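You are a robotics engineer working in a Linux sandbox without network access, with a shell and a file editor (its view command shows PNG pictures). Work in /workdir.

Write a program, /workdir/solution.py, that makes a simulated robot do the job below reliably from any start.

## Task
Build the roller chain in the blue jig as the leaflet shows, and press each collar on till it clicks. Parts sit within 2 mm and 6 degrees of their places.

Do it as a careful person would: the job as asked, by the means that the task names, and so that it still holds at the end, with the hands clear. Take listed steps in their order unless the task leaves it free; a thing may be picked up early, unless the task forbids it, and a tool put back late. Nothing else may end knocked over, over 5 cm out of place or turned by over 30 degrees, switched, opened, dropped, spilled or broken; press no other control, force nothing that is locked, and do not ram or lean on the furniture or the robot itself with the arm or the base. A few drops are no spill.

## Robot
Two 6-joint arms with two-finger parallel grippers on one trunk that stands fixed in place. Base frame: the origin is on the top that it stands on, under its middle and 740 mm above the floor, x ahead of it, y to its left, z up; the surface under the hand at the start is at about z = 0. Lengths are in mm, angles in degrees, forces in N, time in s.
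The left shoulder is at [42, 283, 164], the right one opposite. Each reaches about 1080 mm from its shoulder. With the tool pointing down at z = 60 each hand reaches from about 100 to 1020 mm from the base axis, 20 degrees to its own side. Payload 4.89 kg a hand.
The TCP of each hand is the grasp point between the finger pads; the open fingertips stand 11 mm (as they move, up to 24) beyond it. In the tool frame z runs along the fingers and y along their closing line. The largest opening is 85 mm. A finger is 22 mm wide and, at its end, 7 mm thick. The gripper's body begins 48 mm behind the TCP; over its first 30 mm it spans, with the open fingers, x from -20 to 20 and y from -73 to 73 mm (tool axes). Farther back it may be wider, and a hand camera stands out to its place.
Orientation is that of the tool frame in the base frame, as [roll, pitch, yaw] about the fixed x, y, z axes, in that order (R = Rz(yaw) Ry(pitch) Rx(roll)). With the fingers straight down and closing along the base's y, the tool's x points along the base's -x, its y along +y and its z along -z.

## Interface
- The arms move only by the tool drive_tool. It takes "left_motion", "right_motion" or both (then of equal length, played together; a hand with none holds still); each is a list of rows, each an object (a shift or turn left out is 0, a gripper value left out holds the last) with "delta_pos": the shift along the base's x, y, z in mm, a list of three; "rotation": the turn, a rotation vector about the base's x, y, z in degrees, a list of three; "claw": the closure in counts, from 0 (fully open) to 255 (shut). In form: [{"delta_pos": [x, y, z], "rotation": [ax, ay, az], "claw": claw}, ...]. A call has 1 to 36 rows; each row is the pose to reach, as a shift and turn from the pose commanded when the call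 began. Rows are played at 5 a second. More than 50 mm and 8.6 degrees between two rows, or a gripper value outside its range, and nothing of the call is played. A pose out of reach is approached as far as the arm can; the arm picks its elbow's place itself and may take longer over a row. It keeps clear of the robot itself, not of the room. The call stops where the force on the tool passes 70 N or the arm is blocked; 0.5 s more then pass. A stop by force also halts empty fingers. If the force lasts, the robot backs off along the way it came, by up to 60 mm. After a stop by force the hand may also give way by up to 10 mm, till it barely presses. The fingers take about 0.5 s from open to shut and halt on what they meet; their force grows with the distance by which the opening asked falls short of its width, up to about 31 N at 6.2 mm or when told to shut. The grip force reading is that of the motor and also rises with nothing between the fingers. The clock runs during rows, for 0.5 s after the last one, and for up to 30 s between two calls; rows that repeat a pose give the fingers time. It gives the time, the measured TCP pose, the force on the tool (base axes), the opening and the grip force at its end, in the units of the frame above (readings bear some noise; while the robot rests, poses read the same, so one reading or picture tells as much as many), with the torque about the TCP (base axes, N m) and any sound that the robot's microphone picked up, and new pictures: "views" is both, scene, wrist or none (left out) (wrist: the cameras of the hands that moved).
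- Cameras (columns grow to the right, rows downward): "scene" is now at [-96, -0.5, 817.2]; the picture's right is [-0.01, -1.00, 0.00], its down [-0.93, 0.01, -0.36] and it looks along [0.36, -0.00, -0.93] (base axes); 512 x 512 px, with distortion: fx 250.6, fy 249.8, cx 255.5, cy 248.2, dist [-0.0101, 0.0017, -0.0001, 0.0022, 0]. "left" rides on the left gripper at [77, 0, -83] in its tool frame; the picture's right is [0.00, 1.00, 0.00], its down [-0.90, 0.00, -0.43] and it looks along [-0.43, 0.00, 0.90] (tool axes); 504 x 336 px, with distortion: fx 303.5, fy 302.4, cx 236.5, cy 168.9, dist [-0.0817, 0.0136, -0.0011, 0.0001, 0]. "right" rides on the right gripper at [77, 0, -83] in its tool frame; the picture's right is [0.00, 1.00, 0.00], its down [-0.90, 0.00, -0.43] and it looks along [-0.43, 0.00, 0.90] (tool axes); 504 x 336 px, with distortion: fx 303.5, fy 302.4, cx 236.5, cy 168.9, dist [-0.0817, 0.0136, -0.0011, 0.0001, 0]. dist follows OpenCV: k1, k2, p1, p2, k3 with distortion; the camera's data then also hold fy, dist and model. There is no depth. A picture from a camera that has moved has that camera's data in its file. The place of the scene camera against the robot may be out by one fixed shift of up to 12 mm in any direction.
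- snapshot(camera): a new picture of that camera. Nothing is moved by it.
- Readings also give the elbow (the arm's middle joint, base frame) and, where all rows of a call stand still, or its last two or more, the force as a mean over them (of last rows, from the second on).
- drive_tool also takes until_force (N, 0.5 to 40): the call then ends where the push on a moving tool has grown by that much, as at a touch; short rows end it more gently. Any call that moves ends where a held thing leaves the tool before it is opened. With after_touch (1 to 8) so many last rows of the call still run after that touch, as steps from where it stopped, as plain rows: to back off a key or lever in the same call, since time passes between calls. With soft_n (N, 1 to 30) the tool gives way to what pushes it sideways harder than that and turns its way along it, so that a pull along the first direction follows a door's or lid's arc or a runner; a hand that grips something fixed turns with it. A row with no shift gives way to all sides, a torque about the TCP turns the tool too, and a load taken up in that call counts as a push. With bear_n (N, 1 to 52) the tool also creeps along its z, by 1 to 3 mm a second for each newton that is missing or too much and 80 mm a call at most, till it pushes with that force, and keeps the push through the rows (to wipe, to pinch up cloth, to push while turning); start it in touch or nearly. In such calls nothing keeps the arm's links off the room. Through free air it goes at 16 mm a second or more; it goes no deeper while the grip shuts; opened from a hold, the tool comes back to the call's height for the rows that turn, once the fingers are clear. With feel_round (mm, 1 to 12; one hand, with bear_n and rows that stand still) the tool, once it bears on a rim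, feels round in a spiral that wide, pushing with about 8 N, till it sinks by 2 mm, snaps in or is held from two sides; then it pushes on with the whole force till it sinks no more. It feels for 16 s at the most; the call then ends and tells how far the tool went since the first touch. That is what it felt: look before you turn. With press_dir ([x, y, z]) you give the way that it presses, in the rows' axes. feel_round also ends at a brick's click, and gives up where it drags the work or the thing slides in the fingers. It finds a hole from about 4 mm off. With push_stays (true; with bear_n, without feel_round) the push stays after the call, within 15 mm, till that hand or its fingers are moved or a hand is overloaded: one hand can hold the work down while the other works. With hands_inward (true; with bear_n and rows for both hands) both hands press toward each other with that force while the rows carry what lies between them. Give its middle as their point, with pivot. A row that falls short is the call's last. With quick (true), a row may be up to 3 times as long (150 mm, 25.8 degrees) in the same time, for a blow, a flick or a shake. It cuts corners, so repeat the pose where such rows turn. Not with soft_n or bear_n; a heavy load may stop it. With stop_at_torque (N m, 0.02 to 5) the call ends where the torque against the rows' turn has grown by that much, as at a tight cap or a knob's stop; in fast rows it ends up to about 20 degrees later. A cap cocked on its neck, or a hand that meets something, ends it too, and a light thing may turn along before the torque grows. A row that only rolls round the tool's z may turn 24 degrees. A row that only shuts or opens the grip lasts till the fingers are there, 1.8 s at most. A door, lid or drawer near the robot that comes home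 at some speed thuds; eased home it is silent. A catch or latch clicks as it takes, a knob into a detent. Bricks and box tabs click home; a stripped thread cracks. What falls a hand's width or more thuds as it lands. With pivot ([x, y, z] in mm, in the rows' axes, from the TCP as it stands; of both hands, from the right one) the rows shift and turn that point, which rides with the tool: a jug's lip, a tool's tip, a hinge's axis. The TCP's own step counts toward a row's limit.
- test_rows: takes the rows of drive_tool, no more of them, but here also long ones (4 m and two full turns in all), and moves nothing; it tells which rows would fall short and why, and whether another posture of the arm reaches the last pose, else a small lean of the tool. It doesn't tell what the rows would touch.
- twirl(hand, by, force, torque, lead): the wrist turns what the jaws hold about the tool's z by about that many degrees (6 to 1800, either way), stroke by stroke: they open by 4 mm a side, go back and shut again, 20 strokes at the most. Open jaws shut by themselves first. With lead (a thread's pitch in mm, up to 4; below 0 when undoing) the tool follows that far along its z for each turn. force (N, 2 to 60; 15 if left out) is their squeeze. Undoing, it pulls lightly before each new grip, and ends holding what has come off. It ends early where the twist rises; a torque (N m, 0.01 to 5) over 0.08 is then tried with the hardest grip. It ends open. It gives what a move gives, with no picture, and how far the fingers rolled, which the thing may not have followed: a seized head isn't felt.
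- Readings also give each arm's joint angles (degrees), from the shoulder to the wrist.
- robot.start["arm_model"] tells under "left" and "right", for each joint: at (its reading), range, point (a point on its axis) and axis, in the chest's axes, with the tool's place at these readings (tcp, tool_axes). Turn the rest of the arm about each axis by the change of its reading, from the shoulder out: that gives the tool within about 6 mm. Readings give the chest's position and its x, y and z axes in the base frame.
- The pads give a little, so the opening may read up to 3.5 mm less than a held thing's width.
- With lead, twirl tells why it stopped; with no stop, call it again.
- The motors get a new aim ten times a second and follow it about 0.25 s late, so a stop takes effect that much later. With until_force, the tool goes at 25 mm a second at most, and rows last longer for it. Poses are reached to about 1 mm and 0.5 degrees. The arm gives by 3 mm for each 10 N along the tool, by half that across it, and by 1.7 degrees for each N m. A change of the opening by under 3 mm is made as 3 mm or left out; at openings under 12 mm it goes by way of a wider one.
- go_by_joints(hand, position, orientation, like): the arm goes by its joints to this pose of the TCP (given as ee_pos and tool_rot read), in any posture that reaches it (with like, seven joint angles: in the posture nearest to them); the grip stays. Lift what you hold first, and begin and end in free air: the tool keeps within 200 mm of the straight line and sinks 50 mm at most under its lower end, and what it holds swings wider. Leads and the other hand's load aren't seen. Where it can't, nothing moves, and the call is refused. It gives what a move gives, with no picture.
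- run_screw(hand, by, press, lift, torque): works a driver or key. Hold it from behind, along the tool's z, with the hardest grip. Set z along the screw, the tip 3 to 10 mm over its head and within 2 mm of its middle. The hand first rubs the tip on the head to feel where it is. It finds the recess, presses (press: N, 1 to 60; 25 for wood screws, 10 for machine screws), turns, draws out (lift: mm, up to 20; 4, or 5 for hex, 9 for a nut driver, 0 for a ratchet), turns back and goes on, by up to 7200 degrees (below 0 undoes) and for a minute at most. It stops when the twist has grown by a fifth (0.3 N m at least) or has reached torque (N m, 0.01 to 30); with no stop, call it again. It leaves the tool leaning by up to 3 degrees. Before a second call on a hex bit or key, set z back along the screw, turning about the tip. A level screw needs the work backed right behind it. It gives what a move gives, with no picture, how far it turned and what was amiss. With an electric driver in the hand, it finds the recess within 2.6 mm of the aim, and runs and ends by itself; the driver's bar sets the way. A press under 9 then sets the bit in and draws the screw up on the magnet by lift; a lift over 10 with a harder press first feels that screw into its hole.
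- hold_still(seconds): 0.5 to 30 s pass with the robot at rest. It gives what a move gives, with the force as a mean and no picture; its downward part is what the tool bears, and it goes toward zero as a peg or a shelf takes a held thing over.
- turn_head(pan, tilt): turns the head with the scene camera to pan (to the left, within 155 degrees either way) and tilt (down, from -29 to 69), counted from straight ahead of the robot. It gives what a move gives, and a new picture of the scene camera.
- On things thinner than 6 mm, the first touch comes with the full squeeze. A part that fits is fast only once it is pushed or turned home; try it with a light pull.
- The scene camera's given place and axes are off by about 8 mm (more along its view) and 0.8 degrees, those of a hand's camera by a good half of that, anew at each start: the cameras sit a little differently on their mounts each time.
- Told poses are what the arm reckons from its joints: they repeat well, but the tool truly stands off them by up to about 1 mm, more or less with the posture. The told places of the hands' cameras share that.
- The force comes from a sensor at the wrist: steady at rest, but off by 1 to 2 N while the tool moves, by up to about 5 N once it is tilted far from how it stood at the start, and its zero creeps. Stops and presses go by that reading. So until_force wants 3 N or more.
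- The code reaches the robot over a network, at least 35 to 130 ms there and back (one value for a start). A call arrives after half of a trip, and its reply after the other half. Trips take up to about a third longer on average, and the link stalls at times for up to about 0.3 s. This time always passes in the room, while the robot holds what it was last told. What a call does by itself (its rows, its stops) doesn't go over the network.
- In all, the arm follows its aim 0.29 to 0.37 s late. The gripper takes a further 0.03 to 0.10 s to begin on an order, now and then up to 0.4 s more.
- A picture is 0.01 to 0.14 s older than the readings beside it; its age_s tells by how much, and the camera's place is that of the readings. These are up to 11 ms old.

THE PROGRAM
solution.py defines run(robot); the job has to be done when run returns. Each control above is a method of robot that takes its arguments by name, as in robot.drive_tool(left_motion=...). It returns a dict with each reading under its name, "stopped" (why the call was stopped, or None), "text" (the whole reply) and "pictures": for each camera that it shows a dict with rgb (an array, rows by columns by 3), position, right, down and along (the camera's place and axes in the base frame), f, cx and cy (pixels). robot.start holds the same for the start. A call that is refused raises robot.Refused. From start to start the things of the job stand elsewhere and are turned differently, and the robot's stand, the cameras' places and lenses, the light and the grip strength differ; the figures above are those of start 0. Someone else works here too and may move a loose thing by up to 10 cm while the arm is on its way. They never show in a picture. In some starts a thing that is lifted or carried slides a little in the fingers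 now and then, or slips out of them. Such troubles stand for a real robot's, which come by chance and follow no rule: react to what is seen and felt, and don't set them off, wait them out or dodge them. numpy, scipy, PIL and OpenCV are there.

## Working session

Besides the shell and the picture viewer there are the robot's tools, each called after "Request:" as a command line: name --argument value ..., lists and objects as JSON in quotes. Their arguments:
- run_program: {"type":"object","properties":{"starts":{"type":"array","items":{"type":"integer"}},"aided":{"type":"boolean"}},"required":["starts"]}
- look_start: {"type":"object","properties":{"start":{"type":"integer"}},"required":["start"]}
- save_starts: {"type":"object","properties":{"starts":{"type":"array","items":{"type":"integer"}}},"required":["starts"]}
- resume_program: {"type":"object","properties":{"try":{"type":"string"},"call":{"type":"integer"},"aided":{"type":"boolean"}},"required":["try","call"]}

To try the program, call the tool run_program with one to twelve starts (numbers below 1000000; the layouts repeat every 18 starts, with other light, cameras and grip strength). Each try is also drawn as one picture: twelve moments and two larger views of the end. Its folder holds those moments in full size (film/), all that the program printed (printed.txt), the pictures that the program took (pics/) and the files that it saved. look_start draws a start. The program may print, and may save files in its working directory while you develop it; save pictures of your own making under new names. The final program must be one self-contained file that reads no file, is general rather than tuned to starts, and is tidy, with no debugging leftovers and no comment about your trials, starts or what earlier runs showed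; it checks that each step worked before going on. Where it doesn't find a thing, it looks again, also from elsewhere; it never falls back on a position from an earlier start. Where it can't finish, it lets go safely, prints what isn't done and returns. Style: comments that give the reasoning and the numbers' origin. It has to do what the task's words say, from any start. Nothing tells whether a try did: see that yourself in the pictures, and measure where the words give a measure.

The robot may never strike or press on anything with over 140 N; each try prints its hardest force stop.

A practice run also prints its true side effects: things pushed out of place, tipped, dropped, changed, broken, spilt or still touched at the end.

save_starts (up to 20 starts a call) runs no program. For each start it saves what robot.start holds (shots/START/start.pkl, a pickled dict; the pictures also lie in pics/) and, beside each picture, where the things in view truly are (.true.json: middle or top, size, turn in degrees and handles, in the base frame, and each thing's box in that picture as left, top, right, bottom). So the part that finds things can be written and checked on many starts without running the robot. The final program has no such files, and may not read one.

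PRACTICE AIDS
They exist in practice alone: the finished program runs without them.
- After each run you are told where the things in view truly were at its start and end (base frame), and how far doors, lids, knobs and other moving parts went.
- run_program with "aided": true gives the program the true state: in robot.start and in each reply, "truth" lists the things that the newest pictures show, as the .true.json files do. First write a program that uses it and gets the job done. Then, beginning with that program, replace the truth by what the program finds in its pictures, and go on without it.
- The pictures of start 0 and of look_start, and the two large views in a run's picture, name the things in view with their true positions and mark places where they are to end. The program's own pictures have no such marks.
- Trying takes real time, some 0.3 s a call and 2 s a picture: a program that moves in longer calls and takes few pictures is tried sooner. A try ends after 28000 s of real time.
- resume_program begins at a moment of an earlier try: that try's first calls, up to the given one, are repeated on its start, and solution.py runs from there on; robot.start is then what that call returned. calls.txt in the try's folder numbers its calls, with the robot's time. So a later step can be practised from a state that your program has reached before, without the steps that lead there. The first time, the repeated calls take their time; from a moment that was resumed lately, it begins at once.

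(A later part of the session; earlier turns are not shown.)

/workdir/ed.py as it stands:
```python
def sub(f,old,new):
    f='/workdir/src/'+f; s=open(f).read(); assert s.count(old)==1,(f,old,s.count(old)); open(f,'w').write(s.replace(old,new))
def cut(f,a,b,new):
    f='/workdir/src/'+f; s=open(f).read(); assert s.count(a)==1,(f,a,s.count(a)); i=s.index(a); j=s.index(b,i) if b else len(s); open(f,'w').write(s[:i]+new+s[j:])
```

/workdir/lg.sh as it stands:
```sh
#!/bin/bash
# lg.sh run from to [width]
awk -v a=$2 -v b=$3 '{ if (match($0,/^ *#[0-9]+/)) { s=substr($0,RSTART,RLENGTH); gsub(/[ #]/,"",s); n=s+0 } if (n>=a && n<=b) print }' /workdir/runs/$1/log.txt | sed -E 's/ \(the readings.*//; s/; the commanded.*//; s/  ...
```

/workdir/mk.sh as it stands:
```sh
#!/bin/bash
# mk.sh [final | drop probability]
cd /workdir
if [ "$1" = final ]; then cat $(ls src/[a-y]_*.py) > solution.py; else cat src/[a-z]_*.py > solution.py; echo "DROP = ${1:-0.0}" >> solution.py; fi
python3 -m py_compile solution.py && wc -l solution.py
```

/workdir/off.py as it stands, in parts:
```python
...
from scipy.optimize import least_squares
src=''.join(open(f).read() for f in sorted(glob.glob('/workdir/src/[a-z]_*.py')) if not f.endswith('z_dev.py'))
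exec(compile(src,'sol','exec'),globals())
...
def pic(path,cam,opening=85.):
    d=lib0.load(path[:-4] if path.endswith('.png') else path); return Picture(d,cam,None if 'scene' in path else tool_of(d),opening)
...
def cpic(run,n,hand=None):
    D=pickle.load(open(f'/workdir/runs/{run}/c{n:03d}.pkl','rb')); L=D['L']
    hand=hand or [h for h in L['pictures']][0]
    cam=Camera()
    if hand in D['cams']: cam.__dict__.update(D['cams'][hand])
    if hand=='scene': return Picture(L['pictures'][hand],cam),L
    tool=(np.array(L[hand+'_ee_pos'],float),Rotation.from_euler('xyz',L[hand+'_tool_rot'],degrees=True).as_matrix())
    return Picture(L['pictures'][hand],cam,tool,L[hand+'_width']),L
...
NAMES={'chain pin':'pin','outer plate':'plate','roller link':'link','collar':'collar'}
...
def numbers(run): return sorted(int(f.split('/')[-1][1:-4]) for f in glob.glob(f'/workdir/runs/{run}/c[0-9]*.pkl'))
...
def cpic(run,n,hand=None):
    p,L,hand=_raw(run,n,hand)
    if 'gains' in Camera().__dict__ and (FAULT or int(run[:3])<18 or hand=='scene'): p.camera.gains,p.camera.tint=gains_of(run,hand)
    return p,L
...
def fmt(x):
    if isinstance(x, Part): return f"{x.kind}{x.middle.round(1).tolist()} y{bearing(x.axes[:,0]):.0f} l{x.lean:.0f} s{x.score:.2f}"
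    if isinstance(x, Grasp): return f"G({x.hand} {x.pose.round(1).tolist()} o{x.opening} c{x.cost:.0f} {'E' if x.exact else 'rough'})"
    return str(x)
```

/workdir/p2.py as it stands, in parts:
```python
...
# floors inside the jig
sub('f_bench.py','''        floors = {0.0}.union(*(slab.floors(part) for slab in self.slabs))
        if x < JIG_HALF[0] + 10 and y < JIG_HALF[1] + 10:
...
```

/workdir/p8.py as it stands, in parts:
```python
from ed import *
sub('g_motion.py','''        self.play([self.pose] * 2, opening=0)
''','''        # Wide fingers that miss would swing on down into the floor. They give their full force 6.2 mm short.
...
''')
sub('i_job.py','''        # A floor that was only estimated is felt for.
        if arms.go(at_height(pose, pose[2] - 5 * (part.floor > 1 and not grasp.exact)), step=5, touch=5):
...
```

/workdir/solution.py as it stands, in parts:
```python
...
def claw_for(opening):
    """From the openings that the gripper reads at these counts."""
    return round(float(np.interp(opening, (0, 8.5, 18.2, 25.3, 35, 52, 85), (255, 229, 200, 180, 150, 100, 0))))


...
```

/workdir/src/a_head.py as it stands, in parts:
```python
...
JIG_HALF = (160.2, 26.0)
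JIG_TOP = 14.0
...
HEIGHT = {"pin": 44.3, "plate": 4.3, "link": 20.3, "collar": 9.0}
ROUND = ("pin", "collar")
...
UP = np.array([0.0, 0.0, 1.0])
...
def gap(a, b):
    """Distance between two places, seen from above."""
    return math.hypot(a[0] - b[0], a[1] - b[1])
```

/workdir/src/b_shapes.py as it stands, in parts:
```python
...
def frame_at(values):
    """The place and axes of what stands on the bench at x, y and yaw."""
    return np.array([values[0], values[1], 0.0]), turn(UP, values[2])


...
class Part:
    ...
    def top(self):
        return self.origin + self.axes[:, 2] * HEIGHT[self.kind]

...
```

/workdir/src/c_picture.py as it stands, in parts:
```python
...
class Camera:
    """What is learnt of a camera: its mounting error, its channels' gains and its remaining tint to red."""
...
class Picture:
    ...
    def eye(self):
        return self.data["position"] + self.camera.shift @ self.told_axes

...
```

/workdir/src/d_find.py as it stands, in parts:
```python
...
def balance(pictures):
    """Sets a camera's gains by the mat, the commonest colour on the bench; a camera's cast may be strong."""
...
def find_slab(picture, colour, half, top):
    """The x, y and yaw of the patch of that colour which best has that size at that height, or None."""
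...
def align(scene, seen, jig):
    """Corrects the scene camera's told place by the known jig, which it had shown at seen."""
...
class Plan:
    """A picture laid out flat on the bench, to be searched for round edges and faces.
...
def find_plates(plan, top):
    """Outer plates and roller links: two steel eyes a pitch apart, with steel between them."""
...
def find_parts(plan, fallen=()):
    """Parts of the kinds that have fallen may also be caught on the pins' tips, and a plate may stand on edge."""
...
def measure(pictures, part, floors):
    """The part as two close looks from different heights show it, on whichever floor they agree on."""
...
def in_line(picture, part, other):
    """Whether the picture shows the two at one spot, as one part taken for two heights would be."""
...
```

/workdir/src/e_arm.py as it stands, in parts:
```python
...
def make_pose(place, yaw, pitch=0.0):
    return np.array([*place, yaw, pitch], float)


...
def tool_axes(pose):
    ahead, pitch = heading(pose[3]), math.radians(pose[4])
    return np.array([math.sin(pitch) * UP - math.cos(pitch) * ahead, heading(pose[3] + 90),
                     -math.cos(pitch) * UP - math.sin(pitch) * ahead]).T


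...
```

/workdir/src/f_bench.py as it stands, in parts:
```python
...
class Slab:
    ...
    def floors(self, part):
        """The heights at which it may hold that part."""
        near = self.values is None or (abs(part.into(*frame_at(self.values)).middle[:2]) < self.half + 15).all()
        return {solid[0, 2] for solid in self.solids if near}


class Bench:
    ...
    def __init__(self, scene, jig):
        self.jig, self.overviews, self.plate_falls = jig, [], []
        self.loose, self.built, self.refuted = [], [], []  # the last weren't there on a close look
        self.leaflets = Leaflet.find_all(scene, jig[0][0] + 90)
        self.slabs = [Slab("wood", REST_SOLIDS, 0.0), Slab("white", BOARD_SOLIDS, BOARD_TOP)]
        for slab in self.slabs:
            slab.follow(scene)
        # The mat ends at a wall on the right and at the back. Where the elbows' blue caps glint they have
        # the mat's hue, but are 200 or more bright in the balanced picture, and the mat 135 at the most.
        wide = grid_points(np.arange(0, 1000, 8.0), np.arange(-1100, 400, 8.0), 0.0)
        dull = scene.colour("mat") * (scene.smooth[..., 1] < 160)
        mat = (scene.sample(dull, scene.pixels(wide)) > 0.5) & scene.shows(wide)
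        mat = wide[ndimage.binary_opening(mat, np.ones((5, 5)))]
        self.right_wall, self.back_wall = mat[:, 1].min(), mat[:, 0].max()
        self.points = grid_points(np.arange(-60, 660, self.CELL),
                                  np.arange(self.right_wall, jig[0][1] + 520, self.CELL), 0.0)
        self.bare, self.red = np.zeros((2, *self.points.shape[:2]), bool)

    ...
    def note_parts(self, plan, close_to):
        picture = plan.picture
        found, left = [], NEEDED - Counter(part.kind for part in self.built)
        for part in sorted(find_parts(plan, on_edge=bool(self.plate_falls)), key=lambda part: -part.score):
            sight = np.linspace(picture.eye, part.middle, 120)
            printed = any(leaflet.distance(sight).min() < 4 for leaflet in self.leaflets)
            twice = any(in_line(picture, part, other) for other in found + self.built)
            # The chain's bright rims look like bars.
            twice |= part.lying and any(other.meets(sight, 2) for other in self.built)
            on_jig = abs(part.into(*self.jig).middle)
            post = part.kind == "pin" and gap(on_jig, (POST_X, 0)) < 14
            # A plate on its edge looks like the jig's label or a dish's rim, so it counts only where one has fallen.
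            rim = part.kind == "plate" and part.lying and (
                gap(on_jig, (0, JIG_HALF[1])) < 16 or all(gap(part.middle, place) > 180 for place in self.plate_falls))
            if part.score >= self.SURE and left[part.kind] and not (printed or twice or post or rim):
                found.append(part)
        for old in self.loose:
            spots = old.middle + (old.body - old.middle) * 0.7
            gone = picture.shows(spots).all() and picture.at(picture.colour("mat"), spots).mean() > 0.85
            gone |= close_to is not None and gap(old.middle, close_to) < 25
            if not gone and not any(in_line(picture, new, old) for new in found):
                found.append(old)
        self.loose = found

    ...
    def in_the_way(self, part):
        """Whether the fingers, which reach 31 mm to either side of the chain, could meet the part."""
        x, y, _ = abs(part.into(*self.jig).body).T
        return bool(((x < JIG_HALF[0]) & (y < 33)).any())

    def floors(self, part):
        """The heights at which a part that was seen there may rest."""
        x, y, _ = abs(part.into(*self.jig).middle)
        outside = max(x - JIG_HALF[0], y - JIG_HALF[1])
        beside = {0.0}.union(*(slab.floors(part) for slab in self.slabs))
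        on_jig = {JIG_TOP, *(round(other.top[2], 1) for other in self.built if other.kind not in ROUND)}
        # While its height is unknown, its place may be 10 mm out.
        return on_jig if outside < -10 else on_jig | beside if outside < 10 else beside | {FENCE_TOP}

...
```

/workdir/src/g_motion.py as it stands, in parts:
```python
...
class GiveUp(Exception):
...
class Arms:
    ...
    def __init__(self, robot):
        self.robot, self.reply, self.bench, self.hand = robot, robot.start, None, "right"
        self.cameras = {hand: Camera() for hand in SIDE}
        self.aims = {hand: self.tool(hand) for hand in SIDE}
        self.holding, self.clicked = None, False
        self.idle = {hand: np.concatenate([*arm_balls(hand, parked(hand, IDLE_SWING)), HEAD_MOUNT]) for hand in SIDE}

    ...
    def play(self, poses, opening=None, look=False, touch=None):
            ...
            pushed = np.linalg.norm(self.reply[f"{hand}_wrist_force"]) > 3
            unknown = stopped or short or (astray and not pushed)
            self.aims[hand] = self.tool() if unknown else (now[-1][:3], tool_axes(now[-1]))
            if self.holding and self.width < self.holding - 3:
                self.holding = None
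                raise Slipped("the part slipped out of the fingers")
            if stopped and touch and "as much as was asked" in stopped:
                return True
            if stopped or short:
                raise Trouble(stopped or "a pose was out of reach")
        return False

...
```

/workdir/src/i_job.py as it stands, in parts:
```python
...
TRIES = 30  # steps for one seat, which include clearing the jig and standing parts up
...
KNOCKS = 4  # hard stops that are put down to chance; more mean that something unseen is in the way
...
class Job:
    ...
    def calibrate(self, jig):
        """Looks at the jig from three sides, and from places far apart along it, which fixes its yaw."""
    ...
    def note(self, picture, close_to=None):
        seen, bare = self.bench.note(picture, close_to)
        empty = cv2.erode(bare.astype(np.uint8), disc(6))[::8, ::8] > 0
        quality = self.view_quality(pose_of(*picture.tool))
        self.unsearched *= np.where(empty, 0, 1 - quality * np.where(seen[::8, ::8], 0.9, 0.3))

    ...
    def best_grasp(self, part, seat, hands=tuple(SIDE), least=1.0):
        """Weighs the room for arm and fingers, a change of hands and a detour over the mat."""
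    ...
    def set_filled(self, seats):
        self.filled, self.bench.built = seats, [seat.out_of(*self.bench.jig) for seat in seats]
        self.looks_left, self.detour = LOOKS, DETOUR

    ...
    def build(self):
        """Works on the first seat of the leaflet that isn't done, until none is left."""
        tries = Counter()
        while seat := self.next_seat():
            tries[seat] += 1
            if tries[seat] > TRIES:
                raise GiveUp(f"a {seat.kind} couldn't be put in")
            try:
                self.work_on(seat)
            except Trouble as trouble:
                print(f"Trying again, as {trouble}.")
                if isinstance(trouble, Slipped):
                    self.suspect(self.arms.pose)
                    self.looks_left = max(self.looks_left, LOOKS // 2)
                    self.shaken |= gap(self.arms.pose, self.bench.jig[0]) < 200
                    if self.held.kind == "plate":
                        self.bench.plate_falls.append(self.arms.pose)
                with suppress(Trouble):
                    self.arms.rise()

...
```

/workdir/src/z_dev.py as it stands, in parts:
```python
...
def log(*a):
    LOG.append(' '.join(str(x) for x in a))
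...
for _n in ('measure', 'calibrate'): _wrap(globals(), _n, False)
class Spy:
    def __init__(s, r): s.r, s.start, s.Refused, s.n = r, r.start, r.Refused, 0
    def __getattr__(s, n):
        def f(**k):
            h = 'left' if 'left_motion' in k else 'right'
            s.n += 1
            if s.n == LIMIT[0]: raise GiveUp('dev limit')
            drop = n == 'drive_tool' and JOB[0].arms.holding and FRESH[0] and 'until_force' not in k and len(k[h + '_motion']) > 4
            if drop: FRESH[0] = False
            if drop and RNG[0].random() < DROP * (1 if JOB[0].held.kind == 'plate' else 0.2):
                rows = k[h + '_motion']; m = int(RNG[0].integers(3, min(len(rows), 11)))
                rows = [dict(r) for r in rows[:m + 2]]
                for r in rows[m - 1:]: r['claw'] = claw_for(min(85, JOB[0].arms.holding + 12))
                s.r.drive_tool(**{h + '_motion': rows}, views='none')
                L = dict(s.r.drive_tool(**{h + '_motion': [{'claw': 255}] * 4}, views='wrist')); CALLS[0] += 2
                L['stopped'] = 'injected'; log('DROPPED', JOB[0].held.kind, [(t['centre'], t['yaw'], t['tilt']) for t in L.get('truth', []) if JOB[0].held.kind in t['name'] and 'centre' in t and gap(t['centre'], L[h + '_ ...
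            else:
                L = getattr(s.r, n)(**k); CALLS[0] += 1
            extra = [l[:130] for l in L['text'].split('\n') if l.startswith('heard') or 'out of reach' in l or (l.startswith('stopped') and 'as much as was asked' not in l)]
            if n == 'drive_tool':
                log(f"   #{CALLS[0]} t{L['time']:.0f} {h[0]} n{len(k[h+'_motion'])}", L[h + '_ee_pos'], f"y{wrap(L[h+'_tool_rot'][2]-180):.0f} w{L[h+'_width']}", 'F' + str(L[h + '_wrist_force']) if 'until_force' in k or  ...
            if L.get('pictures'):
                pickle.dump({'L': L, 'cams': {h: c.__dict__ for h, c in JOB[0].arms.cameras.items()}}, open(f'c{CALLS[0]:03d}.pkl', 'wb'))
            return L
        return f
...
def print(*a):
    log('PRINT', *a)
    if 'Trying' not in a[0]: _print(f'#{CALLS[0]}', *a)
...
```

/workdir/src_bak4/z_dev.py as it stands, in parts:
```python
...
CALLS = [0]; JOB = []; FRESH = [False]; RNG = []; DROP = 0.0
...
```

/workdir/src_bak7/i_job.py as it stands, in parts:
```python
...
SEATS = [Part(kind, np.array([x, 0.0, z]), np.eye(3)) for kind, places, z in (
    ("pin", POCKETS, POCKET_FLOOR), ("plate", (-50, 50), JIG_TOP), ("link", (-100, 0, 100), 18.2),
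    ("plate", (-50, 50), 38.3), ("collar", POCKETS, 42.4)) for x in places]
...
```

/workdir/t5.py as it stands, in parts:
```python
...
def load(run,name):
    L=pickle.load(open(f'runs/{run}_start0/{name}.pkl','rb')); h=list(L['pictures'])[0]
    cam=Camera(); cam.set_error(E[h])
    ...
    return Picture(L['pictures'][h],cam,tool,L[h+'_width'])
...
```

```bash
cd /workdir && python3 - <<'E'
from ed import *
sub('f_bench.py','''        self.jig, self.overviews, self.plate_falls = jig, [], []
''','''        self.jig, self.overviews = jig, []
        self.falls = {}  # for each kind of part, where one has slipped out
''')
sub('f_bench.py','''find_parts(plan, on_edge=bool(self.plate_falls))''','''find_parts(plan, self.falls)''')
sub('f_bench.py','''            twice = any(in_line(picture, part, other) for other in found + self.built)
''','''            near = [other for other in self.built if part.top[2] < other.top[2] + 25]
            twice = any(in_line(picture, part, other) for other in found + near)
''')
sub('f_bench.py','''all(gap(part.middle, place) > 180 for place in self.plate_falls))
''','''all(gap(part.middle, at) > 180 for at in self.falls["plate"]))
''')
sub('f_bench.py','''        on_jig = {JIG_TOP, *(round(other.top[2], 1) for other in self.built if other.kind not in ROUND)}
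''','''        bearers = [other for other in self.built if other.kind not in ROUND or part.kind not in ROUND]
        on_jig = {JIG_TOP, *(round(other.top[2], 1) for other in bearers)}
''')
sub('i_job.py','''                    if self.held.kind == "plate":
                        self.bench.plate_falls.append(self.arms.pose)
''','''                    self.bench.falls.setdefault(self.held.kind, []).append(self.arms.pose)
''')
sub('g_motion.py','''        self.holding, self.clicked = None, False
''','''        self.holding, self.clicked, self.knocks = None, False, 0
''')
sub('g_motion.py','''            if stopped or short:
                raise''','''            if stopped or short:
                self.knocks += bool(stopped) and "left the tool" not in stopped
                raise''')
sub('i_job.py','''            if tries[seat] > TRIES:
''','''            if self.arms.knocks > KNOCKS:
                raise GiveUp("the arm keeps running into something")
            if tries[seat] > TRIES:
''')
E
cat > t70.py <<'E'
from off import *
run='047_start201'; cam=Camera()
L=[pic(f'/workdir/runs/{run}/pics/{n:03d}_right.png',cam) for n in (20,21,23,24,27)]
jig,ag=calibrate(L,frame_at((265,-140,90))); print(jig[0],ag)
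import os
sp=sorted(glob.glob(f'/workdir/runs/{run}/pics/*scene.png'))[1]
scene=pic(sp,Camera()); balance([scene]); pl=find_slab(scene,'blue',JIG_HALF,JIG_TOP); align(scene,frame_at(pl),jig)
class Stub: start=pickle.load(open('/workdir/shots/0/start.pkl','rb'))
j=Job(Stub); j.bench=j.arms.bench=B=Bench(scene,jig); j.jigs={'left':jig,'right':jig}; j.cells=B.points[::8,::8]
for p in L: B.note(p)
j.set_filled(SEATS[:4]); B.falls['plate']=[np.array([264,-190,90,0,0.])]
j.arms.hand='right'; j.arms.aims['right']=(B.jig[0]+100*UP,tool_axes(make_pose((0,0,0),90)))
P={}
for n in (108,109,111,112,115,116,117,118):
    P[n]=p=pic(f'/workdir/runs/{run}/pics/{n:03d}_right.png',cam,31. if n in(106,112,118) else 85.); t=time.time(); B.note(p)
    print(n,[fmt(q) for q in B.loose if B.in_the_way(q)],round(time.time()-t,1))
part=[q for q in B.loose if B.in_the_way(q) and q.kind=='plate'][0]
near=pic(f'/workdir/runs/{run}/pics/106_right.png',cam,31.)
print(B.floors(part)); m=measure([P[112],near],part,B.floors(part)); print(fmt(m),m.floor)
B.loose=[q for q in B.loose if q is not part]+[m]
g=j.best_grasp(m,None); print(fmt(g),g.width)
E
python3 t70.py
```

```text
[ 264.54 -139.87    0.  ] 0.938068277507463
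108 ['plate[268.3, -190.3, 50.6] y-93 l30 s0.93'] 3.2
109 ['plate[268.7, -188.8, 49.8] y87 l30 s0.94'] 3.2
111 ['plate[268.9, -190.7, 49.4] y-93 l8 s0.98'] 3.0
112 ['plate[268.7, -190.4, 51.5] y87 l29 s0.97'] 3.0
115 ['plate[268.4, -190.8, 52.0] y-94 l29 s0.97'] 3.3
116 ['plate[267.5, -190.7, 51.2] y-92 l18 s0.80'] 3.1
117 ['plate[268.9, -190.7, 52.0] y-93 l29 s0.97'] 4.1
118 ['plate[268.6, -190.3, 52.1] y87 l29 s0.95'] 4.0
{np.float64(54.5), 14.0}
plate[268.6, -190.5, 51.8] y86 l29 s0.89 42.48556267951927
G(right [268.6, -191.4, 68.9, 86.5, -3.1] o31 c0 rough) 18.5
```

```bash
cd /workdir && cat > t71.py <<'E'
from off import *
import random
random.seed(int(sys.argv[1]))
runs=[os.path.basename(r) for r in sorted(glob.glob('/workdir/runs/04[0-6]*')) if os.path.exists(r+'/cal.pkl')]
items=[(r,n) for r in runs for n in numbers(r) if n>100]
random.shuffle(items); cnt=0; t0=time.time()
for run,n in items:
    if time.time()-t0>150: break
    p,L=cpic(run,n)
    if p.tool is None or 'truth' not in L or L[[h for h in L['pictures']][0]+'_grip_force']>5: continue
    cnt+=1
    T=[Part(NAMES[t['name']],np.array(t['centre'],float)-HEIGHT[NAMES[t['name']]]/2*UP,np.eye(3)) for t in L['truth'] if NAMES.get(t['name']) in('plate','link')]
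    plan=Plan(p)
    for top in (54.8,70.8):
        for q in find_plates(plan,top):
            if q.score>=0.7:
                ok=[o for o in T if in_line(p,q,o) and q.top[2]<o.top[2]+25]
                if not ok: print(run,n,top,fmt(q),[fmt(o) for o in T if gap(o.middle,q.middle)<30],flush=True)
print(cnt)
E
python3 t71.py 1 > o1.txt & python3 t71.py 2 > o2.txt; wait; cat o1.txt o2.txt | cut -c1-220
```

```text
041_start149 241 70.8 link[292.1, -10.8, 59.3] y-97 l8 s0.73 []
040_start134 101 54.8 plate[348.3, -247.9, 37.6] y112 l13 s0.91 ['plate[350.0, -264.0, 12.0] y0 l0 s1.00']
041_start145 157 54.8 plate[319.9, -206.1, 44.6] y-81 l12 s0.77 ['plate[330.0, -232.0, 7.0] y0 l0 s1.00']
314
040_start141 182 54.8 plate[284.0, -332.0, 46.2] y78 l12 s0.73 ['plate[290.0, -360.0, 12.0] y0 l0 s1.00']
040_start134 101 54.8 plate[348.3, -247.9, 37.6] y112 l13 s0.91 ['plate[350.0, -264.0, 12.0] y0 l0 s1.00']
041_start145 157 54.8 plate[319.9, -206.1, 44.6] y-81 l12 s0.77 ['plate[330.0, -232.0, 7.0] y0 l0 s1.00']
040_start139 204 54.8 link[217.7, 61.4, 36.8] y88 l5 s0.73 []
041_start143 133 54.8 plate[310.0, -167.3, 46.5] y-79 l13 s0.71 []
041_start149 241 70.8 link[292.1, -10.8, 59.3] y-97 l8 s0.73 []
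317
```

```bash
cd /workdir && python3 - <<'E'
from ed import *
sub('z_dev.py','''            if drop and RNG[0].random()''','''            perch = n == 'drive_tool' and JOB[0].arms.holding and 'until_force' in k and SEAT[0] is not None and SEAT[0] not in SEEN
            if perch: SEEN.append(SEAT[0])
            if perch and RNG[0].random() < PERCH * {'plate': 1, 'link': 0.4, 'pin': 0.15, 'collar': 0.15}[SEAT[0].kind]:
                r = {'delta_pos': [float(RNG[0].uniform(-4, 4)), float(RNG[0].uniform(-4, 4)), 7.0], 'rotation': [0, 0, float(RNG[0].uniform(-6, 6))]}
                s.r.drive_tool(**{h + '_motion': [r] * 3 + [{**r, 'claw': claw_for(JOB[0].arms.holding + 12)}] * 3}, views='none')
                s.r.drive_tool(**{h + '_motion': [{'delta_pos': [0, 0, 10.0]}] * 3}, views='none')
                L = dict(s.r.drive_tool(**{h + '_motion': [{'claw': 255}] * 4}, views='wrist')); CALLS[0] += 3
                L['stopped'] = 'injected'; log('DROPPED', JOB[0].held.kind, [(t['centre'], t['yaw'], t['tilt']) for t in L.get('truth', []) if JOB[0].held.kind in t['name'] and 'centre' in t and gap(t['centre'], L[h + '_ee_pos']) < 100 and t['name'][-4:] not in ('rest', 'oard')])
            elif drop and RNG[0].random()''')
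sub('z_dev.py','''class Spy:''','''SEAT = [None]; SEEN = []; PERCH = 0.0
_ins = Job.insert
def _ins2(self, seat):
    SEAT[0] = seat
    try: return _ins(self, seat)
    finally: SEAT[0] = None
Job.insert = _ins2
class Spy:''')
E
./mk.sh 0.0 && echo "PERCH = 0.6" >> solution.py && python3 -m py_compile solution.py; cat ev.sh sm.sh
```

```text
2164 solution.py
#!/bin/bash
# ev.sh run [from to]: events only
./lg.sh $1 ${2:-0} ${3:-9999} 400 | grep -E "^DROPPED|^PRINT|^#[0-9]+ (take|insert|check_pins|press|set_aside|tip_over)" | grep -v "RAISED" | sed -E 's/^(#[0-9]+) take \(([a-z]+\[[^]]*\] y[-0-9]+( l[0-9]+)?).*G\(([lr])[a-z]+ \[[^,]*,[^,]*,[^,]*, ([^]]*)\] o([0-9.]+) (c[0-9]+ [a-zE]+)\)/\1 take \2 \4 \5 o\6 \7/; s/ insert \(([a-z]+)\[([-0-9]+).*/ IN \1 \2/; s/PRINT Trying again, as /  ! /; s/ \(\) -> None//; s/ press \(.*/ press/' | uniq -c | sed -E 's/^ +1 //'
#!/bin/bash
# sm.sh NNN: troubles of each run of a batch
for r in runs/$1_*; do echo "$(basename $r): $(grep -h '^PRINT' $r/log.txt | sed -E 's/PRINT Trying again, as (the )?//; s/PRINT //; s/ parts are in, and/ in,/; s/ collars clicked//' | sort | uniq -c | sed -E 's/^ +//' | tr '\n' ';') aside $(grep -c 'set_aside () -> ' $r/log.txt)"; done
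```

Request:
run_program --starts '[230,231,232,233,234,235]' --aided true

```text
start 230: the program ran to its end; ended at 1119 s after 383 calls; force stops 0; side effects: none; picture: runs/048_start230/film.png
truly, at the start (base frame, mm): chain pin middle [415.0, 249.0, 22.0], turned 116.0 degrees; outer plate middle [189.0, -304.0, 18.0], turned -100.0 degrees; outer plate middle [232.0, -312.0, 18.0], turned -100.0 degrees; outer plate middle [275.0, -320.0, 18.0], turned -100.0 degrees; roller link middle [364.0, -193.0, 10.0], turned -118.0 degrees; roller link middle [362.0, -75.0, 10.0], turned 157.0 degrees; roller link middle [515.0, -308.0, 10.0], turned -178.0 degrees; leaflet middle [571.0, 18.0, 133.0], turned -81.0 degrees; white pin board middle [315.0, 205.0, 9.0], turned -90.0 degrees; sanding pad middle [375.0, 385.0, 13.0]; plate rest middle [211.0, -308.0, 8.0], turned -100.0 degrees
truly, at the end (base frame, mm): chain pin middle [265.0, -65.0, 32.0], turned 133.0 degrees; outer plate middle [266.0, 10.0, 40.0], turned -91.0 degrees; chain pin middle [265.0, -15.0, 32.0], turned 125.0 degrees; outer plate middle [265.0, -90.0, 40.0], turned -90.0 degrees; chain pin middle [266.0, 35.0, 32.0], turned -44.0 degrees; outer plate middle [265.0, 10.0, 16.0], turned -90.0 degrees; outer plate middle [265.0, -90.0, 16.0], turned -90.0 degrees; roller link middle [265.0, -140.0, 28.0], turned -90.0 degrees; roller link middle [265.0, -40.0, 28.0], turned 90.0 degrees; roller link middle [265.0, 60.0, 28.0], turned -89.0 degrees; collar middle [265.0, -115.0, 47.0], turned -14.0 degrees; collar middle [265.0, -15.0, 47.0], turned -150.0 degrees; collar middle [265.0, -65.0, 47.0], turned 175.0 degrees; collar middle [266.0, 35.0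, 47.0], turned -14.0 degrees
#383 The chain is built, and every collar clicked.
time 1119.1 calls 383

start 231: the program ran to its end; ended at 710 s after 261 calls; force stops 0; side effects: none; picture: runs/048_start231/film.png
truly, at the start (base frame, mm): outer plate middle [255.0, -378.0, 18.0], turned -124.0 degrees; outer plate middle [292.0, -402.0, 18.0], turned -124.0 degrees; outer plate middle [328.0, -427.0, 18.0], turned -124.0 degrees; roller link middle [341.0, -189.0, 10.0], turned 92.0 degrees; roller link middle [405.0, -145.0, 10.0], turned -111.0 degrees; roller link middle [151.0, -203.0, 10.0], turned -2.0 degrees; collar middle [407.0, -67.0, 5.0], turned -132.0 degrees; collar middle [359.0, -61.0, 5.0], turned -99.0 degrees; leaflet middle [564.0, -8.0, 133.0], turned -92.0 degrees; plate rest middle [274.0, -390.0, 8.0], turned -124.0 degrees; white pin board middle [315.0, 155.0, 9.0], turned -90.0 degrees
truly, at the end (base frame, mm): outer plate middle [265.0, -40.0, 40.0], turned -90.0 degrees; chain pin middle [265.0, -65.0, 32.0], turned -61.0 degrees; outer plate middle [265.0, -40.0, 16.0], turned -90.0 degrees; chain pin middle [265.0, -115.0, 32.0], turned -42.0 degrees; outer plate middle [265.0, -140.0, 40.0], turned -90.0 degrees; chain pin middle [265.0, -15.0, 32.0], turned -60.0 degrees; outer plate middle [265.0, -140.0, 16.0], turned -90.0 degrees; roller link middle [265.0, -190.0, 28.0], turned 89.0 degrees; roller link middle [265.0, -90.0, 28.0], turned -90.0 degrees; roller link middle [265.0, 10.0, 28.0], turned -89.0 degrees; collar middle [265.0, -65.0, 47.0], turned -133.0 degrees; collar middle [265.0, -115.0, 47.0], turned 126.0 degrees; collar middle [265.0, -15.0, 47.0], turned 124.0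 degrees; collar middle [265.0, -165.0, 47.0], turned -100.0 degrees
#261 The chain is built, and every collar clicked.
time 710.5 calls 261

start 232: the program ran to its end; ended at 854 s after 302 calls; force stops 0; side effects: none; picture: runs/048_start232/film.png
truly, at the start (base frame, mm): chain pin middle [380.0, 60.0, 22.0], turned 6.0 degrees; outer plate middle [258.0, -365.0, 18.0], turned -61.0 degrees; chain pin middle [154.0, 65.0, 22.0], turned -7.0 degrees; outer plate middle [296.0, -344.0, 18.0], turned -61.0 degrees; chain pin middle [338.0, 87.0, 22.0], turned 96.0 degrees; outer plate middle [335.0, -322.0, 18.0], turned -61.0 degrees; chain pin middle [100.0, 72.0, 22.0], turned -20.0 degrees; outer plate middle [373.0, -301.0, 18.0], turned -61.0 degrees; roller link middle [158.0, -200.0, 10.0], turned 40.0 degrees; roller link middle [177.0, -105.0, 10.0], turned -63.0 degrees; roller link middle [473.0, -333.0, 10.0], turned -125.0 degrees; collar middle [436.0, 270.0, 5.0], turned -89.0 degrees; collar middle [206.0, 34.0, 5.0], turned 67.0 degrees; collar middle [72.0, 178.0, 5.0], turned 26.0 degrees; collar middle [344.0, -17.0, 5.0], turned 35.0 degrees; leaflet middle [559.0, -13.0, 133.0], turned -90.0 degrees
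truly, at the end (base frame, mm): outer plate middle [266.0, -90.0, 40.0], turned -90.0 degrees; chain pin middle [265.0, 35.0, 32.0], turned -8.0 degrees; outer plate middle [266.0, 10.0, 16.0], turned -90.0 degrees; outer plate middle [266.0, 10.0, 40.0], turned -90.0 degrees; outer plate middle [265.0, -90.0, 16.0], turned -90.0 degrees; roller link middle [265.0, 60.0, 28.0], turned 91.0 degrees; roller link middle [265.0, -140.0, 28.0], turned -90.0 degrees; roller link middle [265.0, -40.0, 28.0], turned -90.0 degrees; collar middle [265.0, -15.0, 47.0], turned -89.0 degrees; collar middle [265.0, -65.0, 47.0], turned 52.0 degrees; collar middle [265.0, 35.0, 47.0], turned 66.0 degrees; collar middle [265.0, -115.0, 47.0], turned 36.0 degrees
#302 The chain is built, and every collar clicked.
time 853.8 calls 302

start 233: the program ran to its end; ended at 1619 s after 567 calls; force stops 0; side effects: none; picture: runs/048_start233/film.png
truly, at the start (base frame, mm): chain pin middle [423.0, 179.0, 22.0], turned -98.0 degrees; outer plate middle [217.0, -297.0, 18.0], turned -70.0 degrees; chain pin middle [176.0, 151.0, 22.0], turned 109.0 degrees; outer plate middle [259.0, -282.0, 18.0], turned -70.0 degrees; chain pin middle [162.0, -64.0, 22.0], turned -90.0 degrees; outer plate middle [300.0, -267.0, 18.0], turned -70.0 degrees; outer plate middle [341.0, -251.0, 18.0], turned -70.0 degrees; roller link middle [99.0, 172.0, 10.0], turned 58.0 degrees; roller link middle [358.0, -129.0, 10.0], turned -59.0 degrees; roller link middle [407.0, -406.0, 10.0], turned -18.0 degrees; collar middle [298.0, 239.0, 17.0], turned 113.0 degrees; collar middle [154.0, -6.0, 5.0], turned 11.0 degrees; collar middle [243.0, 219.0, 17.0], turned -104.0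 degrees; leaflet middle [553.0, -63.0, 133.0], turned -94.0 degrees; leaflet middle [629.0, 520.0, 133.0], turned -90.0 degrees; plate rest middle [279.0, -274.0, 8.0], turned -70.0 degrees
truly, at the end (base frame, mm): chain pin middle [265.0, -15.0, 32.0], turned -98.0 degrees; outer plate middle [265.0, -90.0, 40.0], turned -90.0 degrees; chain pin middle [265.0, -65.0, 32.0], turned 128.0 degrees; outer plate middle [317.0, -87.0, 2.0], turned -81.0 degrees; outer plate middle [265.0, 10.0, 16.0], turned -90.0 degrees; outer plate middle [265.0, -90.0, 16.0], turned -90.0 degrees; roller link middle [265.0, 60.0, 28.0], turned 90.0 degrees; roller link middle [265.0, -140.0, 28.0], turned -90.0 degrees; roller link middle [265.0, -40.0, 28.0], turned 90.0 degrees; collar middle [356.0, 45.0, 5.0], turned -175.0 degrees; collar middle [298.0, 239.0, 17.0], turned 113.0 degrees; collar middle [154.0, -6.0, 5.0], turned 11.0 degrees; collar middle [243.0, 219.0, 17.0], turned -104.0 degrees
#565 Giving up, as dev limit.
#567 Not done: 2 plate(s) not put in, 4 collar(s) not put in.
time 1619.2 calls 567

start 234: the program ran to its end; ended at 703 s after 178 calls; force stops 0; side effects: none; picture: runs/048_start234/film.png
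truly, at the start (base frame, mm): outer plate middle [273.0, -297.0, 18.0], turned -77.0 degrees; outer plate middle [316.0, -287.0, 18.0], turned -77.0 degrees; chain pin middle [429.0, 165.0, 22.0], turned 30.0 degrees; outer plate middle [359.0, -277.0, 18.0], turned -77.0 degrees; outer plate middle [402.0, -267.0, 18.0], turned -77.0 degrees; roller link middle [162.0, -185.0, 10.0], turned -51.0 degrees; roller link middle [182.0, -3.0, 10.0], turned -48.0 degrees; roller link middle [51.0, -227.0, 10.0], turned -54.0 degrees; collar middle [440.0, 259.0, 5.0], turned 131.0 degrees; leaflet middle [571.0, -7.0, 133.0], turned -95.0 degrees; plate rest middle [338.0, -282.0, 8.0], turned -77.0 degrees; white pin board middle [315.0, 205.0, 9.0], turned -90.0 degrees; sanding pad middle [375.0, 385.0, 13.0]; leaflet middle [629.0, 520.0, 133.0], turned -90.0 degrees
truly, at the end (base frame, mm): chain pin middle [265.0, -115.0, 32.0], turned -151.0 degrees; outer plate middle [273.0, -297.0, 18.0], turned -77.0 degrees; chain pin middle [265.0, -65.0, 32.0], turned -154.0 degrees; outer plate middle [316.0, 13.0, 2.0], turned -97.0 degrees; chain pin middle [265.0, 35.0, 32.0], turned 30.0 degrees; outer plate middle [359.0, -277.0, 18.0], turned -77.0 degrees; chain pin middle [302.0, -15.0, 14.0], turned 79.0 degrees; outer plate middle [265.0, -90.0, 16.0], turned -90.0 degrees; roller link middle [162.0, -185.0, 10.0], turned -51.0 degrees; roller link middle [182.0, -3.0, 10.0], turned -48.0 degrees; roller link middle [51.0, -227.0, 10.0], turned -54.0 degrees; collar middle [402.0, -65.0, 5.0], turned -98.0 degrees; collar middle [440.0, 259.0, 5.0], turned 131.0 degrees; collar middle [237.0, 144.0, 5.0], turned 3.0 degrees; collar middle [177.0, 165.0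, 5.0], turned 46.0 degrees
#176 Giving up, as no pin was found.
#178 Not done: 1 pin(s) not put in, 3 plate(s) not put in, 3 link(s) not put in, 4 collar(s) not put in.
time 702.8 calls 178

start 235: the program ran to its end; ended at 1628 s after 401 calls; force stops 0; side effects: none; picture: runs/048_start235/film.png
truly, at the start (base frame, mm): outer plate middle [225.0, -306.0, 18.0], turned -82.0 degrees; outer plate middle [269.0, -300.0, 18.0], turned -82.0 degrees; outer plate middle [312.0, -294.0, 18.0], turned -82.0 degrees; outer plate middle [356.0, -289.0, 18.0], turned -82.0 degrees; roller link middle [69.0, 134.0, 10.0], turned -57.0 degrees; roller link middle [496.0, 211.0, 10.0], turned -26.0 degrees; roller link middle [386.0, 91.0, 10.0], turned 122.0 degrees; leaflet middle [553.0, -61.0, 133.0], turned -88.0 degrees; white pin board middle [315.0, 205.0, 9.0], turned -90.0 degrees; plate rest middle [290.0, -297.0, 8.0], turned -82.0 degrees; sanding pad middle [375.0, 385.0, 13.0]; leaflet middle [629.0, 520.0, 133.0], turned -90.0 degrees
truly, at the end (base frame, mm): chain pin middle [265.0, 35.0, 32.0], turned -156.0 degrees; outer plate middle [265.0, 10.0, 17.0], turned -90.0 degrees; chain pin middle [150.0, -44.0, 22.0], turned 163.0 degrees; outer plate middle [269.0, -300.0, 18.0], turned -82.0 degrees; chain pin middle [207.0, -96.0, 17.0], turned -42.0 degrees; outer plate middle [322.0, -95.0, 2.0], turned -96.0 degrees; chain pin middle [265.0, -16.0, 32.0], turned 38.0 degrees; outer plate middle [189.0, -75.0, 8.0], turned -69.0 degrees; roller link middle [266.0, -140.0, 27.0], turned -91.0 degrees; roller link middle [401.0, 134.0, 17.0], turned -46.0 degrees; roller link middle [265.0, -41.0, 27.0],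 turned 90.0 degrees; collar middle [333.0, -169.0, 5.0], turned 124.0 degrees; collar middle [201.0, -146.0, 5.0], turned -148.0 degrees; collar middle [361.0, -17.0, 5.0], turned -52.0 degrees; collar middle [180.0, 91.0, 5.0], turned 73.0 degrees
#398 Giving up, as no link was found.
#401 Not done: 1 link(s) not put in, 2 plate(s) not put in, 4 collar(s) not put in.
time 1627.5 calls 401
```

```bash
cd /workdir; for s in 230 231 232 233 234 235; do echo "== $s"; ./ev.sh 048_start$s | grep -v "take pin\|IN pin\|press" | cut -c1-200 | head -70; done
```

```text
== 230
#31 take collar[247.8, -122.2, 8.5] y0 r 240, -15 o25.0 c23 rough
#35 set_aside
#88 take plate[275.2, -319, 18.2] y-100 l 79.7, -0 o31 c0 E
#94 IN plate -50
#99 take plate[232.2, -311.2, 18.2] y80 l 79.6, -0 o31 c0 E
DROPPED plate [([253, 7, 16], -61, 0)]
  ! the plate isn't on its seat.
#114 take plate[253.1, 6.4, 18.1] y-61 l 29.3, 5 o85 c26 rough
#118 set_aside
#120 check_pins
#125 take plate[147.4, 84.2, 2.2] y-61 l 299.2, -0 o31 c0 E
  ! the plate isn't on its seat.
#138 take plate[242.2, 15, 18.1] y79 l -11.3, -0 o85 c20 rough
#142 set_aside
#144 check_pins
  ! the fingers closed to 0 mm, not 8.
  ! the pin isn't where it was.
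#170 set_aside
#186 take plate[146.9, 100.5, 2.2] y-101 l 78.7, -0 o31 c0 E
#192 IN plate 50
#197 take link[364, -192.8, 10.1] y-118 l 61.8, -0 o31 c0 E
#203 IN link -100
#208 take link[362.6, -74.8, 10.1] y-23 l 336.9, 0 o31 c1 E
#214 IN link 0
#219 take link[515.2, -307.9, 10.1] y2 l -178.1, -0 o31 c1 E
#225 IN link 100
#230 take plate[189.2, -303.1, 18.2] y80 l 259.6, 0 o31 c67 E
  ! the plate isn't on its seat.
#236 check_pins
#241 take plate[332.2, -86, 2.2] y-65 l -65.5, -0 o31 c0 E
DROPPED plate [([265, -90, 40], -90, 0), ([265, -90, 16], -90, 0)]
#248 IN plate -50
#248 check_pins
#253 take plate[145.9, -295.1, 18.2] y79 l -100.4, -15 o33.0 c125 rough
#257 set_aside
#262 take plate[148.1, -171.6, 2.2] y-101 l -100.9, -0 o31 c0 E
DROPPED plate [([226, 6, 2], -91, 180), ([265, -90, 40], -90, 0), ([265, 10, 16], -90, 0), ([265, -90, 16], -90, 0)]
  ! the plate isn't on its seat.
#276 take plate[225.7, 6.6, 2.2] y89 l 178.9, -15 o85 c41 rough
#280 set_aside
#280 check_pins
#285 take plate[147.8, -124.7, 2.2] y89 l -91.1, -0 o31 c0 E
#291 IN plate 50
#296 take collar[183.4, 4.4, 8.5] y0 l 270, 0 o27.0 c0 E
#302 IN collar -75
  ! the fingers closed to 0 mm, not 17.
  ! the collar isn't where it was.
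#319 take collar[345.6, 36.8, 8.5] y0 l 300, 0 o27.0 c0 E
#325 IN collar -25
#333 take collar[442.8, -90.7, 8.5] y0 l 300, 0 o27.0 c0 E
#339 IN collar 25
#347 take collar[121.1, -32.8, 8.5] y0 l 15, 0 o27.0 c7 E
DROPPED collar [([265, -15, 47], -150, 0), ([222, 95, 9], 73, 90)]
  ! the collar isn't on its seat.
#356 check_pins
#362 take collar[221.7, 94.6, 8.5] y0 l 165.1, -35 o28.0 c95 rough
#366 set_aside
#371 take collar[164.6, 83.4, 4.5] y75 l 165, 0 o27.0 c0 E
#377 IN collar 75
PRINT The chain is built, and every collar clicked.
== 231
#30 take collar[232.4, -156, 8.5] y0 r 180.3, -35 o28.0 c48 rough
#35 set_aside
DROPPED pin [([265, -65, 32], -61, 0), ([265, -115, 32], -41, 0), ([265, -15, 32], -60, 0)]
#84 check_pins
#89 take plate[327.6, -426.7, 18.2] y56 r 56, -0 o31 c1 E
#95 IN plate -50
#104 take plate[255.3, -378, 18.2] y56 l 55.8, -0 o31 c1 E
#110 IN plate 50
#115 take link[340.5, -189.2, 10.2] y92 l 92, -0 o31 c0 E
DROPPED link [([252, -187, 27], 60, 5)]
  ! the link isn't on its seat.
#129 take link[250.4, -187.3, 24.2] y61 l 329.8, -0.7 o85 c20 rough
#133 set_aside
#133 check_pins
#138 take link[371.8, -267.7, 10.2] y60 l 59.6, -0 o31 c1 E
#144 IN link -100
#149 take link[404.3, -144.5, 10.2] y-111 l 69.4, -0 o31 c0 E
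#155 IN link 0
#160 take link[149.7, -202.9, 10.1] y178 l 358.2, -0 o31 c1 E
DROPPED link [([203, 3, 10], -105, 180)]
  ! the link isn't on its seat.
#169 check_pins
#174 take link[202.3, 3.3, 10.1] y75 l 254.9, 5 o31 c15 E
#180 IN link 100
#185 take plate[290.5, -402.4, 18.2] y-124 l 235.9, -0 o31 c1 E
DROPPED plate [([265, -140, 40], -90, 0), ([265, -140, 16], -90, 0)]
#192 IN plate -50
#192 check_pins
#197 take plate[217.3, -353.4, 18.2] y-124 l -124.1, -0 o31 c105 E
#203 IN plate 50
#208 take collar[354.8, -57.2, 8.5] y0 l 270, 0 o27.0 c0 E
#214 IN collar -75
#222 take collar[182.6, -121.3, 8.5] y0 l 270, 0 o27.0 c0 E
#228 IN collar -25
#236 take collar[402, -67, 8.5] y0 l 270, 0 o27.0 c0 E
#242 IN collar 25
#250 take collar[208.3, 51.4, 8.5] y0 l 345, 0 o27.0 c0 E
#256 IN collar 75
PRINT The chain is built, and every collar clicked.
== 232
#74 take plate[334.4, -322.6, 18.2] y-60 r 299.3, -0 o31 c0 E
DROPPED plate [([219, -74, 2], -91, 180)]
  ! the plate isn't on its seat.
#87 check_pins
#99 set_aside
#109 set_aside
#136 take plate[372.8, -301.8, 18.2] y119 r 119.4, -0 o31 c0 E
#142 IN plate -50
#151 take plate[295.8, -343.6, 18.2] y119 l 299.3, -0 o31 c0 E
#157 IN plate 50
#162 take link[473.5, -332.8, 10.2] y55 l -125.3, -0 o31 c1 E
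DROPPED link [([177, -105, 10], -63, 0), ([351, -150, 10], -100, 0)]
  ! the link isn't on its seat.
#171 check_pins
#176 take link[177.2, -105.1, 10.2] y-62 l 297.5, -0 o31 c0 E
#182 IN link -100
#187 take link[351.2, -149.6, 10.1] y-100 l 260.2, 0 o31 c0 E
#193 IN link 0
#198 take link[157.9, -199.9, 10.2] y-140 l -139.7, -0 o31 c1 E
#204 IN link 100
#209 take plate[258.7, -365.1, 18.2] y-61 l 299.2, -0 o31 c0 E
#215 IN plate -50
#220 take plate[219.4, -73.8, 2.2] y-90 l -0.4, -0 o85 c103 rough
#224 set_aside
#229 take plate[132.2, -76, 2.2] y-90 l -90.5, -0 o31 c0 E
#235 IN plate 50
#240 take collar[340.4, -16.1, 8.5] y0 l 270, 0 o27.0 c0 E
#246 IN collar -75
#254 take collar[209.6, 34.6, 8.5] y0 l 345, 0 o27.0 c0 E
#260 IN collar -25
#268 take collar[429.8, 267.3, 8.5] y0 l 270, 0 o27.0 c21 E
#274 IN collar 25
#282 take collar[74.9, 183, 8.5] y0 l 270, 8 o25.0 c96 rough
#286 set_aside
#291 take collar[68.1, 116.2, 4.5] y40 l 300, 0 o27.0 c0 E
#297 IN collar 75
PRINT The chain is built, and every collar clicked.
== 233
#27 take collar[303.4, -0.7, 8.5] y0 r -0.3, -35 o28.0 c8 rough
#32 set_aside
DROPPED pin [([265, -85, 18], 175, 90), ([265, -115, 32], 9, 0)]
  ! the pin isn't on its seat.
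      2   ! the pin isn't where it was.
#87 check_pins
  ! the pin wouldn't go on to its seat.
#119 set_aside
  ! the pin wouldn't go on to its seat.
#151 set_aside
  ! the pin wouldn't go on to its seat.
#183 set_aside
  ! the pin wouldn't go on to its seat.
#215 set_aside
  ! the pin wouldn't go on to its seat.
#247 set_aside
  ! the pin wouldn't go on to its seat.
#279 set_aside
#289 check_pins
#314 set_aside
DROPPED pin [([265, -15, 32], -98, 0), ([265, 35, 32], -9, 0)]
#333 check_pins
#393 set_aside
  ! the part slipped out of the fingers.
#405 check_pins
#416 set_aside
#432 take plate[341.2, -250.5, 18.2] y110 l 290.4, -0 o31 c0 E
#435 IN plate -50
#437 check_pins
#442 take plate[299.5, -266.1, 18.1] y-70 l 290.4, -0 o31 c0 E
#448 IN plate 50
#453 take link[358.2, -128.1, 10.2] y-59 l 301.2, -0 o31 c1 E
#459 IN link -100
#464 take link[98.4, 172.3, 10.1] y58 l -121.7, 5 o31 c18 E
  ! the part slipped out of the fingers.
#467 check_pins
#472 take link[406.4, -405.3, 10.1] y-18 l 162.5, 5 o31 c17 E
#478 IN link 0
#483 take link[118.8, 153.9, 11.9] y48 l90 l -42.1, 50 o85 c80 rough
#488 set_aside
#493 take link[20.5, 140.1, 10.2] y-92 l 267.6, -0 o31 c0 E
  ! the part slipped out of the fingers.
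#496 check_pins
#501 take link[120.4, 99.2, 11.9] y89 l90 l -1.2, 50 o85 c120 rough
  ! the part slipped out of the fingers.
#514 take link[69.5, 143.1, 11.9] y147 l90 r 236.6, -35 o85 c120 rough
#519 set_aside
#524 take link[163.9, 156.3, 10.2] y66 r 66.9, -0 o31 c0 E
#530 IN link 100
#539 take plate[258.7, -281.7, 18.2] y110 l 290.3, -0 o31 c0 E
DROPPED plate [([317, -87, 2], -81, 0), ([265, -90, 16], -90, 0)]
  ! the plate isn't on its seat.
#548 check_pins
#553 take plate[217.2, -296.7, 18.1] y110 l 290.4, -0 o31 c0 E
  ! the part slipped out of the fingers.
#556 check_pins
#561 take plate[213.9, -281.7, 18.2] y133 l -47.5, -0 o31 c1 E
PRINT Giving up, as dev limit.
PRINT Not done: 2 plate(s) not put in, 4 collar(s) not put in.
== 234
#75 take plate[401.3, -267.9, 18.2] y103 r 283, -0 o31 c0 E
DROPPED plate [([334, -95, 2], -97, 0)]
  ! the plate isn't on its seat.
#88 check_pins
#93 take plate[333.6, -95.9, 2.2] y-96 r -96.5, -0 o31 c0 E
#99 IN plate -50
#104 take plate[315.5, -288.4, 18.2] y103 r 283, -0 o31 c0 E
DROPPED plate [([316, 13, 2], -97, 0), ([265, -90, 16], -90, 0)]
  ! the plate isn't on its seat.
#115 check_pins
      3   ! the pin isn't where it was.
PRINT Giving up, as no pin was found.
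PRINT Not done: 1 pin(s) not put in, 3 plate(s) not put in, 3 link(s) not put in, 4 collar(s) not put in.
== 235
#31 take collar[271.6, -0.5, 8.5] y0 r 270, 0 o27.0 c0 rough
#35 set_aside
#88 take plate[312.5, -294.7, 18.2] y98 l 277.6, -0 o31 c0 E
DROPPED plate [([320, -94, 2], -95, 0)]
  ! the plate isn't on its seat.
#101 check_pins
#112 set_aside
#128 take plate[355.8, -288.6, 18.2] y-82 l 277.5, -0 o31 c0 E
#134 IN plate -50
#139 take plate[225.3, -305.9, 18.1] y97 l 277.6, -0 o31 c0 E
DROPPED plate [([265, 10, 16], -90, 0)]
#146 IN plate 50
#146 check_pins
#151 take link[69.9, 134.6, 10.1] y124 l 303.4, 0 o31 c1 E
DROPPED link [([304, -137, 14], -88, 159)]
  ! the link isn't on its seat.
  ! the plate had to be pushed free.
  ! the link isn't where it was.
#177 take plate[299.3, -72.6, 24] y-96 l17 l -96, -7.8 o33.0 c67 rough
  ! the part slipped out of the fingers.
#184 take link[301, -122.2, 14.1] y91 l13 l 176.1, 9.7 o85 c25 rough
#188 set_aside
#188 check_pins
#193 take link[131.7, -196.4, 10.2] y-94 l 265.9, 0 o31 c0 E
#199 IN link -100
#204 take link[386.4, 91.4, 10.1] y-58 l 301.8, 0 o31 c1 E
  ! the link has slid in the fingers.
#210 set_aside
  ! the link isn't where it was.
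#217 take link[35.5, -179.8, 10.1] y90 l 269.8, 0 o31 c0 E
#223 IN link 0
#228 take link[496.3, 210.7, 10.1] y-26 l -25.6, -5 o31 c22 E
  ! the part slipped out of the fingers.
#236 take link[476.6, 191.9, 10.1] y-29 l 330.6, -5 o31 c88 E
  ! the part slipped out of the fingers.
  ! the link isn't where it was.
#242 check_pins
      5   ! the link isn't where it was.
  ! the plate isn't where it was.
      2   ! the link isn't where it was.
PRINT Giving up, as no link was found.
PRINT Not done: 1 link(s) not put in, 2 plate(s) not put in, 4 collar(s) not put in.
```

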